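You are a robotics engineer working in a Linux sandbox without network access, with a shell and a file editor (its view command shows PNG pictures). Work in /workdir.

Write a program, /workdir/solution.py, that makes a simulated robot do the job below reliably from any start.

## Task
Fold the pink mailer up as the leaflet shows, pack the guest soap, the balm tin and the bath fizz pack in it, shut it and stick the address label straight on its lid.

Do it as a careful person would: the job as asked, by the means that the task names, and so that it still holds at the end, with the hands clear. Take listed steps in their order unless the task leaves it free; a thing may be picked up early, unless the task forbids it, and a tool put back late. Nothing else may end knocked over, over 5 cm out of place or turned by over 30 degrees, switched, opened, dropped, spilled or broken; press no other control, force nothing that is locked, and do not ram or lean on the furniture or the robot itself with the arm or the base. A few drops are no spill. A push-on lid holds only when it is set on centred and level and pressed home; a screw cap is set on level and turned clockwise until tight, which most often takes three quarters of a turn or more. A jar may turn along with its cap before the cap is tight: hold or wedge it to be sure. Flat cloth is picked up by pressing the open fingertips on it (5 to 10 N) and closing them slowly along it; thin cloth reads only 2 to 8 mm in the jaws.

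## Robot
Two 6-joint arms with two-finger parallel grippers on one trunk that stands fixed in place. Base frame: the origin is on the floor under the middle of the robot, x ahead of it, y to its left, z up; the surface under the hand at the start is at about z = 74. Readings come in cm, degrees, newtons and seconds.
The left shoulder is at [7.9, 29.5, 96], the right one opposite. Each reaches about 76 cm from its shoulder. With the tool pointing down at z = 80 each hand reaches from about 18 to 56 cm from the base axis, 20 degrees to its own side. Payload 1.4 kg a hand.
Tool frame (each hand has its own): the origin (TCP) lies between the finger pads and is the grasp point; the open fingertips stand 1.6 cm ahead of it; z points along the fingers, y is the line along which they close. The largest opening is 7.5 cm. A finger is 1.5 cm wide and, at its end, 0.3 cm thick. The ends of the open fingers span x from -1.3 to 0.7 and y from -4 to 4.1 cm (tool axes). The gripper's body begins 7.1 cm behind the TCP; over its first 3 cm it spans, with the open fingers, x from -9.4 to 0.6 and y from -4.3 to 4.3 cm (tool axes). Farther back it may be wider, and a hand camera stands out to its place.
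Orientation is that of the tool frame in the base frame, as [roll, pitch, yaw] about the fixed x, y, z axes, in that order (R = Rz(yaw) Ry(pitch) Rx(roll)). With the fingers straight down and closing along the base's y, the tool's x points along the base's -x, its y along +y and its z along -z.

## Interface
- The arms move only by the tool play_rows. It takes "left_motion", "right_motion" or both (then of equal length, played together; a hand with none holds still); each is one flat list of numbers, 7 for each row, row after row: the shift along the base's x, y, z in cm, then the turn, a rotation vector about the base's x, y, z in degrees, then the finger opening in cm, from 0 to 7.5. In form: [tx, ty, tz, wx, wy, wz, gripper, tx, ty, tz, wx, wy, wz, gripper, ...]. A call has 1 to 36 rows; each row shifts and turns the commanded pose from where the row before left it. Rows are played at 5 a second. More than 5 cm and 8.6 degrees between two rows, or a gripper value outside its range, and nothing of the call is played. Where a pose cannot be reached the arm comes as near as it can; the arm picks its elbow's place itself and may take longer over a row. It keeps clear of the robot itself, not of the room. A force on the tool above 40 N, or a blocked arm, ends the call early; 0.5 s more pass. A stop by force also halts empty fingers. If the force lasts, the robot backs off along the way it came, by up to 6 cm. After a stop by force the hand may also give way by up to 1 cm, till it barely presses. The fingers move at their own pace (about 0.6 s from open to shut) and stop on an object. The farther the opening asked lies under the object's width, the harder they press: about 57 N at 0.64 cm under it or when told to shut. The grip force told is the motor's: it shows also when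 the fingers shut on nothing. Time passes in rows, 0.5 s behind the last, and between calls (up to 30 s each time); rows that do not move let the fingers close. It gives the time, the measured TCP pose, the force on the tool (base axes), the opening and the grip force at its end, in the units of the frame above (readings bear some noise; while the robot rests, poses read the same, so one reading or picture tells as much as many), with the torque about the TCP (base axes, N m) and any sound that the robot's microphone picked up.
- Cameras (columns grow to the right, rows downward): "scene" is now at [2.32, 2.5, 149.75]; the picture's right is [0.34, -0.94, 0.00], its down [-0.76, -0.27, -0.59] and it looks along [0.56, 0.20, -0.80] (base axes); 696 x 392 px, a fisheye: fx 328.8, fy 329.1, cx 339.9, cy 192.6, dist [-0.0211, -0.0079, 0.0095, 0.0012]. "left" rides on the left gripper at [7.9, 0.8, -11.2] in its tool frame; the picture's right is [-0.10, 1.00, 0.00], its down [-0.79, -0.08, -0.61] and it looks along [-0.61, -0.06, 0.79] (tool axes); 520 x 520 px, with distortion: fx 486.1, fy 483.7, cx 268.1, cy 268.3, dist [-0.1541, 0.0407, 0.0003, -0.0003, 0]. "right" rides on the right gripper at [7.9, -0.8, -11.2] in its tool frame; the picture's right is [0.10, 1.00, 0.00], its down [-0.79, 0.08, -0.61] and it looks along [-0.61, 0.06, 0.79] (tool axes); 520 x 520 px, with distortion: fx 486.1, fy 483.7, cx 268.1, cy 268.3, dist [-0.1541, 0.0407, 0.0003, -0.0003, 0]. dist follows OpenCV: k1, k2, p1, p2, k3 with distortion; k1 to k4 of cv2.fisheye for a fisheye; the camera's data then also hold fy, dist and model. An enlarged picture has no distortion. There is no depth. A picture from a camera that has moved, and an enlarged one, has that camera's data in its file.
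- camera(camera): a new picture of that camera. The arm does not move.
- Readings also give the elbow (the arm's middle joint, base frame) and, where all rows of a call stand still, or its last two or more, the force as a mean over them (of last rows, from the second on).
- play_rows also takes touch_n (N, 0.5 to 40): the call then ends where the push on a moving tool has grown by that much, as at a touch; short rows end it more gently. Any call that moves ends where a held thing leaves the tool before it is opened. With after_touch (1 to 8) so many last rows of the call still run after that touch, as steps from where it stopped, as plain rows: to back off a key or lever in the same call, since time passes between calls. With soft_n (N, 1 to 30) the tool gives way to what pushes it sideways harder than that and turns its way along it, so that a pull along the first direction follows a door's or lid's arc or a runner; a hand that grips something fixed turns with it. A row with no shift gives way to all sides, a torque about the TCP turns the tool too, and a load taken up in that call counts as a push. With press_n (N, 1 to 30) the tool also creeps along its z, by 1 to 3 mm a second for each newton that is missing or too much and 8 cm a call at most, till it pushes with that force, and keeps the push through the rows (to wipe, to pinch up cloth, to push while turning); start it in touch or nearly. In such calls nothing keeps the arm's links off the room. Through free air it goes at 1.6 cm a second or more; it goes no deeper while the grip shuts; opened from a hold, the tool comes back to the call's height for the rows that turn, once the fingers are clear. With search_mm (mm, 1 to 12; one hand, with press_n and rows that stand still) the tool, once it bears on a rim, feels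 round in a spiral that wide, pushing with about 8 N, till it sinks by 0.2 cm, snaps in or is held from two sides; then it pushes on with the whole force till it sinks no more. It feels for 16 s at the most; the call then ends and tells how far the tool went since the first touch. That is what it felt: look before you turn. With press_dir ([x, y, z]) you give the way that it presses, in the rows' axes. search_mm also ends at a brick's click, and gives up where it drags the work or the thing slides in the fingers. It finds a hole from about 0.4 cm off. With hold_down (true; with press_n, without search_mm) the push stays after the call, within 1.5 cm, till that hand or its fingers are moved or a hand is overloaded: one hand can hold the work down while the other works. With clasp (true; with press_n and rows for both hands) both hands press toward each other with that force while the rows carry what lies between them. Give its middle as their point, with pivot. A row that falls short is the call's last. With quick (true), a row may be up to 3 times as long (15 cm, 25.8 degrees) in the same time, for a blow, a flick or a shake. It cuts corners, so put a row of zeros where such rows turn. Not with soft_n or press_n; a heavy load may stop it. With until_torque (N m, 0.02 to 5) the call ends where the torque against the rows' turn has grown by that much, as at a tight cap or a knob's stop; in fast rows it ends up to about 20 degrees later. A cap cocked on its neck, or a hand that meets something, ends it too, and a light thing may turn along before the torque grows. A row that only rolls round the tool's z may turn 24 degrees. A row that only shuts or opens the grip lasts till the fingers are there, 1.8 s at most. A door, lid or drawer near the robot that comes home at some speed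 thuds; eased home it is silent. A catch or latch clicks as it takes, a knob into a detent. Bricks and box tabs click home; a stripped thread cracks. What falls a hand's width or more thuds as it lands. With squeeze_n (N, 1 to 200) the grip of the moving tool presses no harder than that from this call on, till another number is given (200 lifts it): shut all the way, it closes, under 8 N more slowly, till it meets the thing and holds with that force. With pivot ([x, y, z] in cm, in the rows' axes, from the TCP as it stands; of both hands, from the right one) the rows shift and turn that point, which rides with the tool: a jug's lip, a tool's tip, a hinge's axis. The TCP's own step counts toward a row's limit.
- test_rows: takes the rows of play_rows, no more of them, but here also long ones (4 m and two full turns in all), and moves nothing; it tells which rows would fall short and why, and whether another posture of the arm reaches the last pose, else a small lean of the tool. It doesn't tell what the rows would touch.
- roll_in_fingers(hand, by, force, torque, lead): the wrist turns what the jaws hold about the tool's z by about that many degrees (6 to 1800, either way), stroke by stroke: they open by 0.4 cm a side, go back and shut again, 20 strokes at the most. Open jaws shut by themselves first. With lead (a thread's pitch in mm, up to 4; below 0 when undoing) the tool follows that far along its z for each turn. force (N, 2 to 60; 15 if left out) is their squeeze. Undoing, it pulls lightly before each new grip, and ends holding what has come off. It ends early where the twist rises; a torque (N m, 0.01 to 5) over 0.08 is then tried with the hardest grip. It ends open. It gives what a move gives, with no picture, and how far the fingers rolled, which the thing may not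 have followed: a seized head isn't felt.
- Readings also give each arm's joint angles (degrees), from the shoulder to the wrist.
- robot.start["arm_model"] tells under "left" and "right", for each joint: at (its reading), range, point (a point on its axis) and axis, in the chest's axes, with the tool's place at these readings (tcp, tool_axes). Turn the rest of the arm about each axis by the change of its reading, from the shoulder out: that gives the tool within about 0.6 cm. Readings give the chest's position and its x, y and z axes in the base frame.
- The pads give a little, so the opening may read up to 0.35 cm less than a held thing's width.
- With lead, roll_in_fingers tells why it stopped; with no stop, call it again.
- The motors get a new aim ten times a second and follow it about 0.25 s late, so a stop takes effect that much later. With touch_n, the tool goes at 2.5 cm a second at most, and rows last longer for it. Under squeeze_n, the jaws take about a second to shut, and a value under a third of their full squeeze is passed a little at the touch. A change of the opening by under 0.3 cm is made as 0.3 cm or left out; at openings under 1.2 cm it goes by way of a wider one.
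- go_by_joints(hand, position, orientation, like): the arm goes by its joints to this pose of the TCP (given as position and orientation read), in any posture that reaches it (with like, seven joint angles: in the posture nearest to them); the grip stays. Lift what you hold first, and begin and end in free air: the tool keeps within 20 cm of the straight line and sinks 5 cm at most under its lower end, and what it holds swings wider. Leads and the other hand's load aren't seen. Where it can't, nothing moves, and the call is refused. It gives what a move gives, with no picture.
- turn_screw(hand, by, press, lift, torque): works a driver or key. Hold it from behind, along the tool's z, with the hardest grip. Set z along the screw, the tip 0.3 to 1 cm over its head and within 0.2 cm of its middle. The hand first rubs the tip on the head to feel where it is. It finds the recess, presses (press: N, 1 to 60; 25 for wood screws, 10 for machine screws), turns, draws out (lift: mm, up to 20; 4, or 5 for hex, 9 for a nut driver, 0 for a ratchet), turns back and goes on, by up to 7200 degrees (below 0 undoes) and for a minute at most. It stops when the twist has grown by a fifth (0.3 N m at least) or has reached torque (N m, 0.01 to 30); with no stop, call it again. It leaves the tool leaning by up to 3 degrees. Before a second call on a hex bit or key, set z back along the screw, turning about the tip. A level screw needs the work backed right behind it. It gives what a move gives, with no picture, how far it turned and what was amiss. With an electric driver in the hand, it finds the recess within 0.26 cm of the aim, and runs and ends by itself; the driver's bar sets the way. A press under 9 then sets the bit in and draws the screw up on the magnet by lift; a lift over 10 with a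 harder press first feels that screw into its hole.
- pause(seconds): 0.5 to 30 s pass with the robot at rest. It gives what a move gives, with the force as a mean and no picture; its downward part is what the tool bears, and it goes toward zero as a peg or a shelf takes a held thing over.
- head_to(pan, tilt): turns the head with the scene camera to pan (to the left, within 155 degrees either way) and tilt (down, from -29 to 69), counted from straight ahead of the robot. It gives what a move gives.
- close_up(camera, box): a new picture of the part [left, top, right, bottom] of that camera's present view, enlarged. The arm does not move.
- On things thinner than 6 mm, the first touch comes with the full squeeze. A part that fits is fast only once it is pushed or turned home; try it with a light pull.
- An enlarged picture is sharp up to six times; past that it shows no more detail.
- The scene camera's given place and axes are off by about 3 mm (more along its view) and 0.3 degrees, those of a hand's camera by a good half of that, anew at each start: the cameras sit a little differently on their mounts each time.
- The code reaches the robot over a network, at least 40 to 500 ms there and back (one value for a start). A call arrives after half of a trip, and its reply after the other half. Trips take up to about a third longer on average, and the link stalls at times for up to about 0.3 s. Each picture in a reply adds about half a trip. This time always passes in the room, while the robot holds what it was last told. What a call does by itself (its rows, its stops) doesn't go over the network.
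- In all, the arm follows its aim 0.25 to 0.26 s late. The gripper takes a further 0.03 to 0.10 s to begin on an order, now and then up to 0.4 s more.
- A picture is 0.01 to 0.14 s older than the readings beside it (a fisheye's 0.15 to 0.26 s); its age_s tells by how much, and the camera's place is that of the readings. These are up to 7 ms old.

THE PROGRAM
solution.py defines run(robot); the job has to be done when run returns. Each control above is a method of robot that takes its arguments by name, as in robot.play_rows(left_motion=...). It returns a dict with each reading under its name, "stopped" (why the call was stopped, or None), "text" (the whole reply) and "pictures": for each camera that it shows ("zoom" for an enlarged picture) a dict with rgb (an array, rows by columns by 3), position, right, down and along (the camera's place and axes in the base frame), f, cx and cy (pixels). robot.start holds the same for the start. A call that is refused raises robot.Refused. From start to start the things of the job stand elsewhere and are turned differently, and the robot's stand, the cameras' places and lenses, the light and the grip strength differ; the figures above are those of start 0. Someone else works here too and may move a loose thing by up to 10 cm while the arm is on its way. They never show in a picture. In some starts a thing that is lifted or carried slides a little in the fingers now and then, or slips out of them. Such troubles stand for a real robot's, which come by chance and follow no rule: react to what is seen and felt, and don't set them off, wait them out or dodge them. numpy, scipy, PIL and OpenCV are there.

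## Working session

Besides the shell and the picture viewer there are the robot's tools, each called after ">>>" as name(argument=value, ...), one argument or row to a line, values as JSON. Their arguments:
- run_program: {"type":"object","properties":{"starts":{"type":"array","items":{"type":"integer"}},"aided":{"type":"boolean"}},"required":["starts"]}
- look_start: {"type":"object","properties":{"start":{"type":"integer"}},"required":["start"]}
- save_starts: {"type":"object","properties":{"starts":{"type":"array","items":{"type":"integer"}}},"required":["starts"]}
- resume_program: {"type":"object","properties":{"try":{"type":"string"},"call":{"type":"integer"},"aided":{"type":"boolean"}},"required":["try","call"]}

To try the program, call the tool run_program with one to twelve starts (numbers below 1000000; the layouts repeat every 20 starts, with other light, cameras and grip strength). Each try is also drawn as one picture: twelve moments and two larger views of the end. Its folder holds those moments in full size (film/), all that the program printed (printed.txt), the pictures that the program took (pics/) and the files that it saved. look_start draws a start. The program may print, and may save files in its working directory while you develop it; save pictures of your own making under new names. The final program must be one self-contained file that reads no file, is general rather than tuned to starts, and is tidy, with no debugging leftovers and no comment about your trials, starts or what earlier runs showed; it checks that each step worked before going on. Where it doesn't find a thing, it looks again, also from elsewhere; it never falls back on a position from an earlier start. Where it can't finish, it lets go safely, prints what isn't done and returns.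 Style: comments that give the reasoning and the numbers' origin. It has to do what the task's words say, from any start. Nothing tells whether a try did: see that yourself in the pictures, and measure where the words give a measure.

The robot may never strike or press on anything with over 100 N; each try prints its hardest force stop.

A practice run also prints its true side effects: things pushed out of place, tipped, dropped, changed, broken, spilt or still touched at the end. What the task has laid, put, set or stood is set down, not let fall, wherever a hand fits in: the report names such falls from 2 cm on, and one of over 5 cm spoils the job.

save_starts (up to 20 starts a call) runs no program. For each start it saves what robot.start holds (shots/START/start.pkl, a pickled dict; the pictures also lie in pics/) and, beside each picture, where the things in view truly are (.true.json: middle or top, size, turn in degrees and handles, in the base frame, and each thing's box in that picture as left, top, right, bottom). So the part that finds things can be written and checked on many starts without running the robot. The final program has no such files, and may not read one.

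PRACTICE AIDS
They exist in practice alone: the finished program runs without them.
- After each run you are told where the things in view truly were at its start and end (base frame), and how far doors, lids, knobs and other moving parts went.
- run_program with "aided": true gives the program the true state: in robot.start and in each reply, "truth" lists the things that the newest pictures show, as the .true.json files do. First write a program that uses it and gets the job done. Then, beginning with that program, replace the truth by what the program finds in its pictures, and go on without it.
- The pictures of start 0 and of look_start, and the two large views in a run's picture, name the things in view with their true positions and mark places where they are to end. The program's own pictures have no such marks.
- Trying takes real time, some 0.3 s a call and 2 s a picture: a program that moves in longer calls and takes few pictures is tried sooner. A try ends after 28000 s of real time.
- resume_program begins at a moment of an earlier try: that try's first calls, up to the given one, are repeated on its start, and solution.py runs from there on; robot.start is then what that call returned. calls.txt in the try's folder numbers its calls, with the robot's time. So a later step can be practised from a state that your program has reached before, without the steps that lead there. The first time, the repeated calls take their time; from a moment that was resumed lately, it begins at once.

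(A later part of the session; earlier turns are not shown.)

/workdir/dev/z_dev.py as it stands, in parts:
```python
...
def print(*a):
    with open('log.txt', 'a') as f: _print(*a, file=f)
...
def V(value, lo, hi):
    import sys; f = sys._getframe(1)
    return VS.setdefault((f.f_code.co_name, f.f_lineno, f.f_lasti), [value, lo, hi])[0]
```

```bash
cd /workdir; ./P 101_start11 113 120 | cut -c1-150;  ./P 101_start3 155 160 | cut -c1-150; ./P 101_start10 124 134 | cut -c1-150; ./P 101_start10 146 150 | cut -c1-150; ./P 101_start5 196 207| cut -c1-170; ./P 101_start8 213 221 | cut -c1-170
```

```text
113 r[-5.5 -3.9 2.7] e[-1. -0.2 -0.6] f[ 8.5 -0. -3.5] w3.0/3 box[ 0.9 -0.4 0.1] 3/0 F=74
114 r[-5.4 -4. 2.2] e[-1.4 -0.3 -1. ] f[ 7.2 -1.4 0.5] w2.7/3 box[ 0.9 -0.4 0.1] 3/0
115 r[-5.3 -4. 2.1] e[-1.4 -0.3 -1.1] f[ 7.2 -2.1 1.3] w2.7/3
116 r[-5.2 -4. 2. ] e[-1.5 -0.3 -1.2] f[ 7.2 -2.5 2. ] w2.7/4
117 r[-4.9 -4.3 1.9] e[-1.1 -0.6 -1.3] f[ 6.7 -1.9 1.4] w2.5/4 box[ 1.2 -0.4 0.1] 5/0
118 r[-4.8 -4.3 1.9] e[-1.2 -0.6 -1.2] f[ 6.3 -2.6 2. ] w2.5/4
119 r[-4.6 -4.7 1.3] e[-1.4 -1. -1.6] f[ 5.3 -2.4 1.4] w2.2/3 box[ 1.3 -0.4 0.1] 6/0
120 r[-4.5 -4.9 1. ] e[-1.5 -1.2 -1.8] f[ 3.7 -3.5 4.4] w2.2/3
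155 r[-2.8 -9.1 2. ] e[-0.4 0.5 0.2] f[1.1 0.8 1.7] w0.0/41 box[1.9 1.5 0.1] 11/0 RFe=96
156 r[-2.8 -7.2 1.5] e[-0.2 -0.4 -0.3] f[-1.6 1.8 0.7] w0.0/41 box[1.9 1.5 0.1] 11/0 RFe=142
157 r[-3.7 -5.5 1.9] e[ 0.6 -0.2 0.1] f[-3.1 0.7 0.1] w0.0/42 box[1.8 1.5 0.1] 11/0 F=63 RFe=172
158 r[-4.2 -5. 2.1] e[0.6 0.1 0.3] f[-3.5 0.2 -1.1] w0.0/41 box[1.8 1.5 0.1] 11/0 F=52
159 r[-4.5 -4.9 2.1] e[0.4 0.2 0.3] f[-4. -0.6 -0.4] w0.0/41 box[1.8 1.5 0.1] 11/0 F=45
160 r[ -2.6 -10.1 9. ] e[0.1 0.2 0.2] f[-0.7 -1.7 2.7] w0.0/42 box[1.8 1.5 0.1] 11/0 F=66 RFe=97
124 l[12.7 1.9 5.3] e[-0.1 0.2 -0.8] f[-0.4 -0.1 0. ] w0.0/38 box[0. 0.5 1.3] 1/12
125 l[1.8 0.4 7.2] e[-0.7 0.4 -0.4] f[0.1 0.5 1.5] w0.0/38
126 l[ 1.9 0.5 -0.2] e[-0.3 0.2 -0.5] f[ -0.8 2. -20.3] w0.0/38 box[ 0.8 -0. 0.1] 2/0 F=13
127 r[-9.3 -3.6 0.8] e[ 0.7 0.1 -0. ] f[ 0.5 -2.1 11.9] w5.0/3 box[ 0.8 -0. 0.1] 2/0
128 r[-9.2 -3.7 1.4] e[-0.8 0. -0.7] f[ 3.6 -1.3 5.4] w5.0/3 box[ 0.8 -0. 0.1] 2/0 F=22
129 r[-8.7 -3.9 1.8] e[-0.8 -0.2 -0.6] f[ 5.6 -0.2 3.2] w5.0/4 box[ 1. -0. 0.1] 2/0 F=26
130 r[-7.9 -4.1 2.4] e[-0.5 -0.4 -0.3] f[6. 0.3 3.5] w4.8/4 box[1.3 0.1 0.1] 4/0 F=34
131 r[-5.2 -4. 3.8] e[ 1.3 -0.3 0.7] f[ 7.1 2.2 -0.2] w4.3/2 box[1.3 0.1 0.1] 4/0 F=71
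132 r[-2.4 -3.8 3.6] e[ 1.2 -0.1 0.5] f[ 2.9 -0.4 -2.4] w2.4/1 box[1.3 0.1 0.1] 4/0 F=118
133 r[-2.3 -4. 2.4] e[ 0.1 -0.3 0.4] f[ 4.7 2.5 -8.8] w2.1/8 box[1.4 0.1 0.1] 4/0 F=131
134 r[-2.2 -4. 2.4] e[ 0.2 -0.3 0.3] f[ 4.9 2.8 -9.4] w2.1/9
146 r[-3.1 -7.5 1.4] e[-0.5 -0.7 -0.4] f[-0.6 3. -0.9] w0.0/39 box[0.9 1.4 0.1] 7/0 F=71 RFe=137
147 r[-3.9 -6. 1.6] e[ 0.3 -0.7 -0.2] f[-2.2 3.3 -3.1] w0.0/39 box[0.9 1.4 0.1] 7/0 F=66 RFe=172
148 r[-4.3 -5.4 2. ] e[ 0.5 -0.3 0.2] f[-2.8 2.3 -3.8] w0.0/39 box[0.8 1.4 0.1] 7/0 F=55
149 r[-4.5 -5.5 1.9] e[ 0.3 -0.4 0.1] f[-3.1 2.6 -3.9] w0.0/39 box[0.8 1.4 0.1] 7/0 F=49
150 r[ -2.2 -10.1 9.2] e[0.5 0.2 0.4] f[ 0.2 0.6 -2.2] w0.0/39 box[0.8 1.4 0.1] 7/0 F=61 RFe=97
196 r[ -0.1 -15.6 4.5] e[ 0.2 -0.1 0.3] f[ 1.9 3.7 -1.8] w0.0/40 box[0. 0.7 0.1] 2/0 Ri=16 Ro=14 Rt=39
197 r[ -0.2 -13. 6.6] e[0.1 0.2 0.5] f[ 2.7 3.9 -4.1] w1.5/0 box[0. 0.7 0.1] 2/0 Ri=13 Ro=34 Rt=49
198 r[-0.3 -9.6 8.2] e[0. 0.7 0.6] f[ 1.1 2.1 -2.5] w3.5/0 box[0. 0.7 0.1] 2/0 Ri=10 Ro=65 Rt=41
199 r[-0.6 -6. 8. ] e[-0.3 1. 0.1] f[ 1.9 2.5 -5. ] w5.0/1 box[0. 0.7 0.1] 2/0 Ro=88
200 r[-0.8 -4.7 5.2] e[-0.5 -0. -0.5] f[ 2. 2.5 -6.1] w5.0/0 box[0. 0.7 0.1] 2/0 Ri=14 Ro=90 Rt=83
201 r[-1.1 -4.9 2. ] e[-0.8 0.3 -0.8] f[-1.1 -1.8 -0.1] w3.9/1 box[0. 0.7 0.1] 2/0 Ri=42 Ro=88 Rt=98
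202 r[-1.2 -6. 0.6] e[-0.9 0.2 -0.9] f[-1.2 -1.7 1.4] w2.9/1 box[0. 0.7 0.1] 2/0 Ri=63
203 r[-1.4 -8.6 1.7] e[-1.1 -0.1 -1.1] f[ 0.3 -0.5 2.5] w0.9/35 box[-0.3 0.1 0.6] 1/2 Ri=111 Rt=69
204 r[-1.4 -8.6 1.6] e[-1.1 -0.1 -1.2] f[ 0.5 -0.5 2.1] w0.9/34 box[-0.3 0.1 0.6] 1/2
205 r[-1.9 -8.7 0.6] e[-1.6 -0.2 -0.8] f[ 2. 0. -15.6] w0.9/33 box[-0.4 0.1 0.1] 1/0
206 r[-1.6 -8.6 7.9] e[-0.2 0.2 -0. ] f[ 0.5 -0.4 -0.5] w2.5/0 box[-0.4 0.1 0.2] 1/0
207 r[-0.6 -8.6 5.6] e[-0.6 -0.1 0.1] f[ 3.1 0.6 -17. ] w0.0/39 box[-0.3 0.1 0.1] 1/0
213 r[-0.4 -5. 2.1] e[-0.1 0.4 -0.5] f[-1.1 -1.6 -1.2] w3.9/0 box[0.4 0.2 0.1] 4/0 RFe=94 Ri=40 Rt=98
214 r[-0.5 -5.8 1.1] e[-0.2 0.4 -0.4] f[-1.2 -1.7 0.3] w2.9/1 box[0.3 0.3 0.1] 4/0 RFe=92 Ri=58
215 r[-1. -8.3 1.9] e[-0.7 0.2 -0.9] f[ 0.7 -0.8 0.3] w0.9/34 box[-0.1 0.1 0.5] 1/3 LBe=90 RFe=90 Ri=109 Rt=71
216 r[-1. -8.4 1.9] e[-0.7 0.1 -0.9] f[ 0.8 -0.8 0.2] w0.9/33 box[-0.2 -0. 0.6] 1/3
217 r[-1.5 -8.6 1. ] e[-1.2 -0.1 -0.4] f[ 1.5 -0.6 -13.4] w0.9/34 box[-0.2 -0. 0.1] 1/0
218 r[-0.9 -8.3 8.5] e[0.1 0.3 0.2] f[-0.8 -0.5 1.5] w2.5/0 box[-0.2 -0. 0.1] 1/0 Rt=70
219 r[-0.5 -8.3 5.6] e[-0.5 0.1 0. ] f[ 1.2 -0.3 -12.7] w0.0/39 box[-0.2 -0. 0.1] 1/0
220 r[ 0.1 -8.1 8.2] e[0.1 0.1 0.2] f[-0.5 -0.3 0.7] w0.0/38 box[-0.2 -0. 0.1] 1/0
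221 r[ 0.2 -8. 14.6] e[0.1 0.1 0.4] f[-0.2 -0. 0.2] w0.0/40 box[-0.2 -0. 0.1] 1/0
```

```bash
cd /workdir; cat > terr.py <<'E'
"""hand error relative to the tracked box, from contacts"""
import sys,re,glob,numpy as np
np.set_printoptions(precision=1,suppress=True)
def vec(s): return np.array(s.split(),float)
for d in sorted(sum((glob.glob(f'/workdir/runs/{a}*') for a in sys.argv[1:]),[])):
    T=[];U=[];V={'l':[],'r':[]};Zs={'l':[],'r':[]}; box=None; ang={}; pw=0
    for l in open(d+'/log.txt'):
        b=re.search(r'box\[(.*?)\] (-?\d+)/(\d+)',l)
        if b: box=(vec(b[1]),float(b[2]),int(b[3])); ang={k:int(v) for k,v in re.findall(r'(\w+)=(-?\d+)',l)}
        if re.match(r'\d+ @ ',l) and b and box[2]==0: T.append(box[0][:2])
        m=re.match(r'\d+ ([lr])\[(.*?)\].* f\[(.*?)\] w([\d.]+)/(\d+)',l)
        if not m or box is None: continue
        p=vec(m[2])-(*box[0][:2],0); a=np.radians(box[1]); p[:2]=p[0]*np.cos(a)+p[1]*np.sin(a),-p[0]*np.sin(a)+p[1]*np.cos(a); F=ang.get('F',0); w=float(m[4])
        if 72<F<125 and 2<w<4.9 and p[0]<-2 and p[2]<4 and ang.get('B',99)<45 and not ang.get('RFe',0)>20: U.append(p[0]+(p[2]-.13)/np.tan(np.radians(F))+.13/np.sin(np.radians(F))+5.65)
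        if w==.2 and pw==3.5: V[m[1]].append(p[1]-8.48*np.sign(p[1]))
        if w==2 and -9<vec(m[3])[2]<-4 and p[2]<.8 and not F: Zs[m[1]].append(p[2]-.26)
        pw=w
    t=np.median(T,0); f=lambda x,o=0: f'{np.median(x)+o:5.1f}' if len(x) else '    -'
    print(f'{d[14:]:13} truth-track',t,' hand reads too far: u(r)',f(U,t[0]),' v(l)',f(V['l'],t[1]),' v(r)',f(V['r'],t[1]),' z',f(Zs['l']),f(Zs['r']))
E
python3 terr.py 100 101
```

```text
100_start11   truth-track [ 0.3 -0.4]  hand reads too far: u(r)   0.2  v(l)   0.4  v(r)     -  z  -0.1   0.0
100_start3    truth-track [0.9 0.3]  hand reads too far: u(r)   0.0  v(l)  -0.2  v(r)     -  z   0.0  -0.2
100_start5    truth-track [-0.5  0.1]  hand reads too far: u(r)   0.2  v(l)   0.1  v(r)  -0.2  z  -0.1  -0.0
100_start8    truth-track [-0.4 -0.1]  hand reads too far: u(r)     -  v(l)   0.0  v(r)     -  z  -0.1  -0.1
101_start0    truth-track [-0.4  0.1]  hand reads too far: u(r)     -  v(l)     -  v(r)     -  z     -     -
101_start10   truth-track [0.  0.6]  hand reads too far: u(r)  -0.0  v(l)   0.2  v(r)     -  z   0.0   0.1
101_start11   truth-track [ 0.4 -0.4]  hand reads too far: u(r)   0.3  v(l)   0.1  v(r)     -  z     -     -
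101_start17   truth-track [ 0.7 -0.1]  hand reads too far: u(r)   0.0  v(l)   0.2  v(r)  -0.1  z  -0.1   0.0
101_start3    truth-track [0.9 0.3]  hand reads too far: u(r)   0.0  v(l)  -0.1  v(r)     -  z   0.1  -0.2
101_start5    truth-track [-0.5  0.2]  hand reads too far: u(r)   0.1  v(l)   0.1  v(r)  -0.1  z  -0.1  -0.0
101_start8    truth-track [-0.4 -0.1]  hand reads too far: u(r)     -  v(l)   0.0  v(r)  -0.2  z  -0.1  -0.2
101_start9    truth-track [-0.6  0.6]  hand reads too far: u(r)  -0.2  v(l)  -0.3  v(r)  -0.5  z  -0.1  -0.1
```

```bash
cd /workdir && ls && wc -l dev/*
```

```text
B
D
L
P
S
build.sh
data.py
dev
dev_bak_095
dev_bak_100
dry.py
ed.py
mont.py
opt.py
pics
runs
shots
solution.py
start0
terr.py
tlook.py
tthing.py
   122 dev/a_kin.py
    89 dev/b_model.py
    53 dev/b_shape.py
   265 dev/c_see.py
   358 dev/d_move.py
    80 dev/d_watch.py
   460 dev/e_job.py
    23 dev/exp.py
   268 dev/f_plan.py
    17 dev/kin0.py
    20 dev/lib.py
   199 dev/old_exp.txt
  1177 dev/probe.pkl
    48 dev/t1.py
     9 dev/t10.py
    26 dev/t2.py
    16 dev/t3.py
    30 dev/t4.py
    11 dev/t5.py
     6 dev/t6.py
    15 dev/t7.py
    19 dev/t8.py
    17 dev/t9.py
    35 dev/x1.py
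   104 dev/z_dev.py
  3467 total
```

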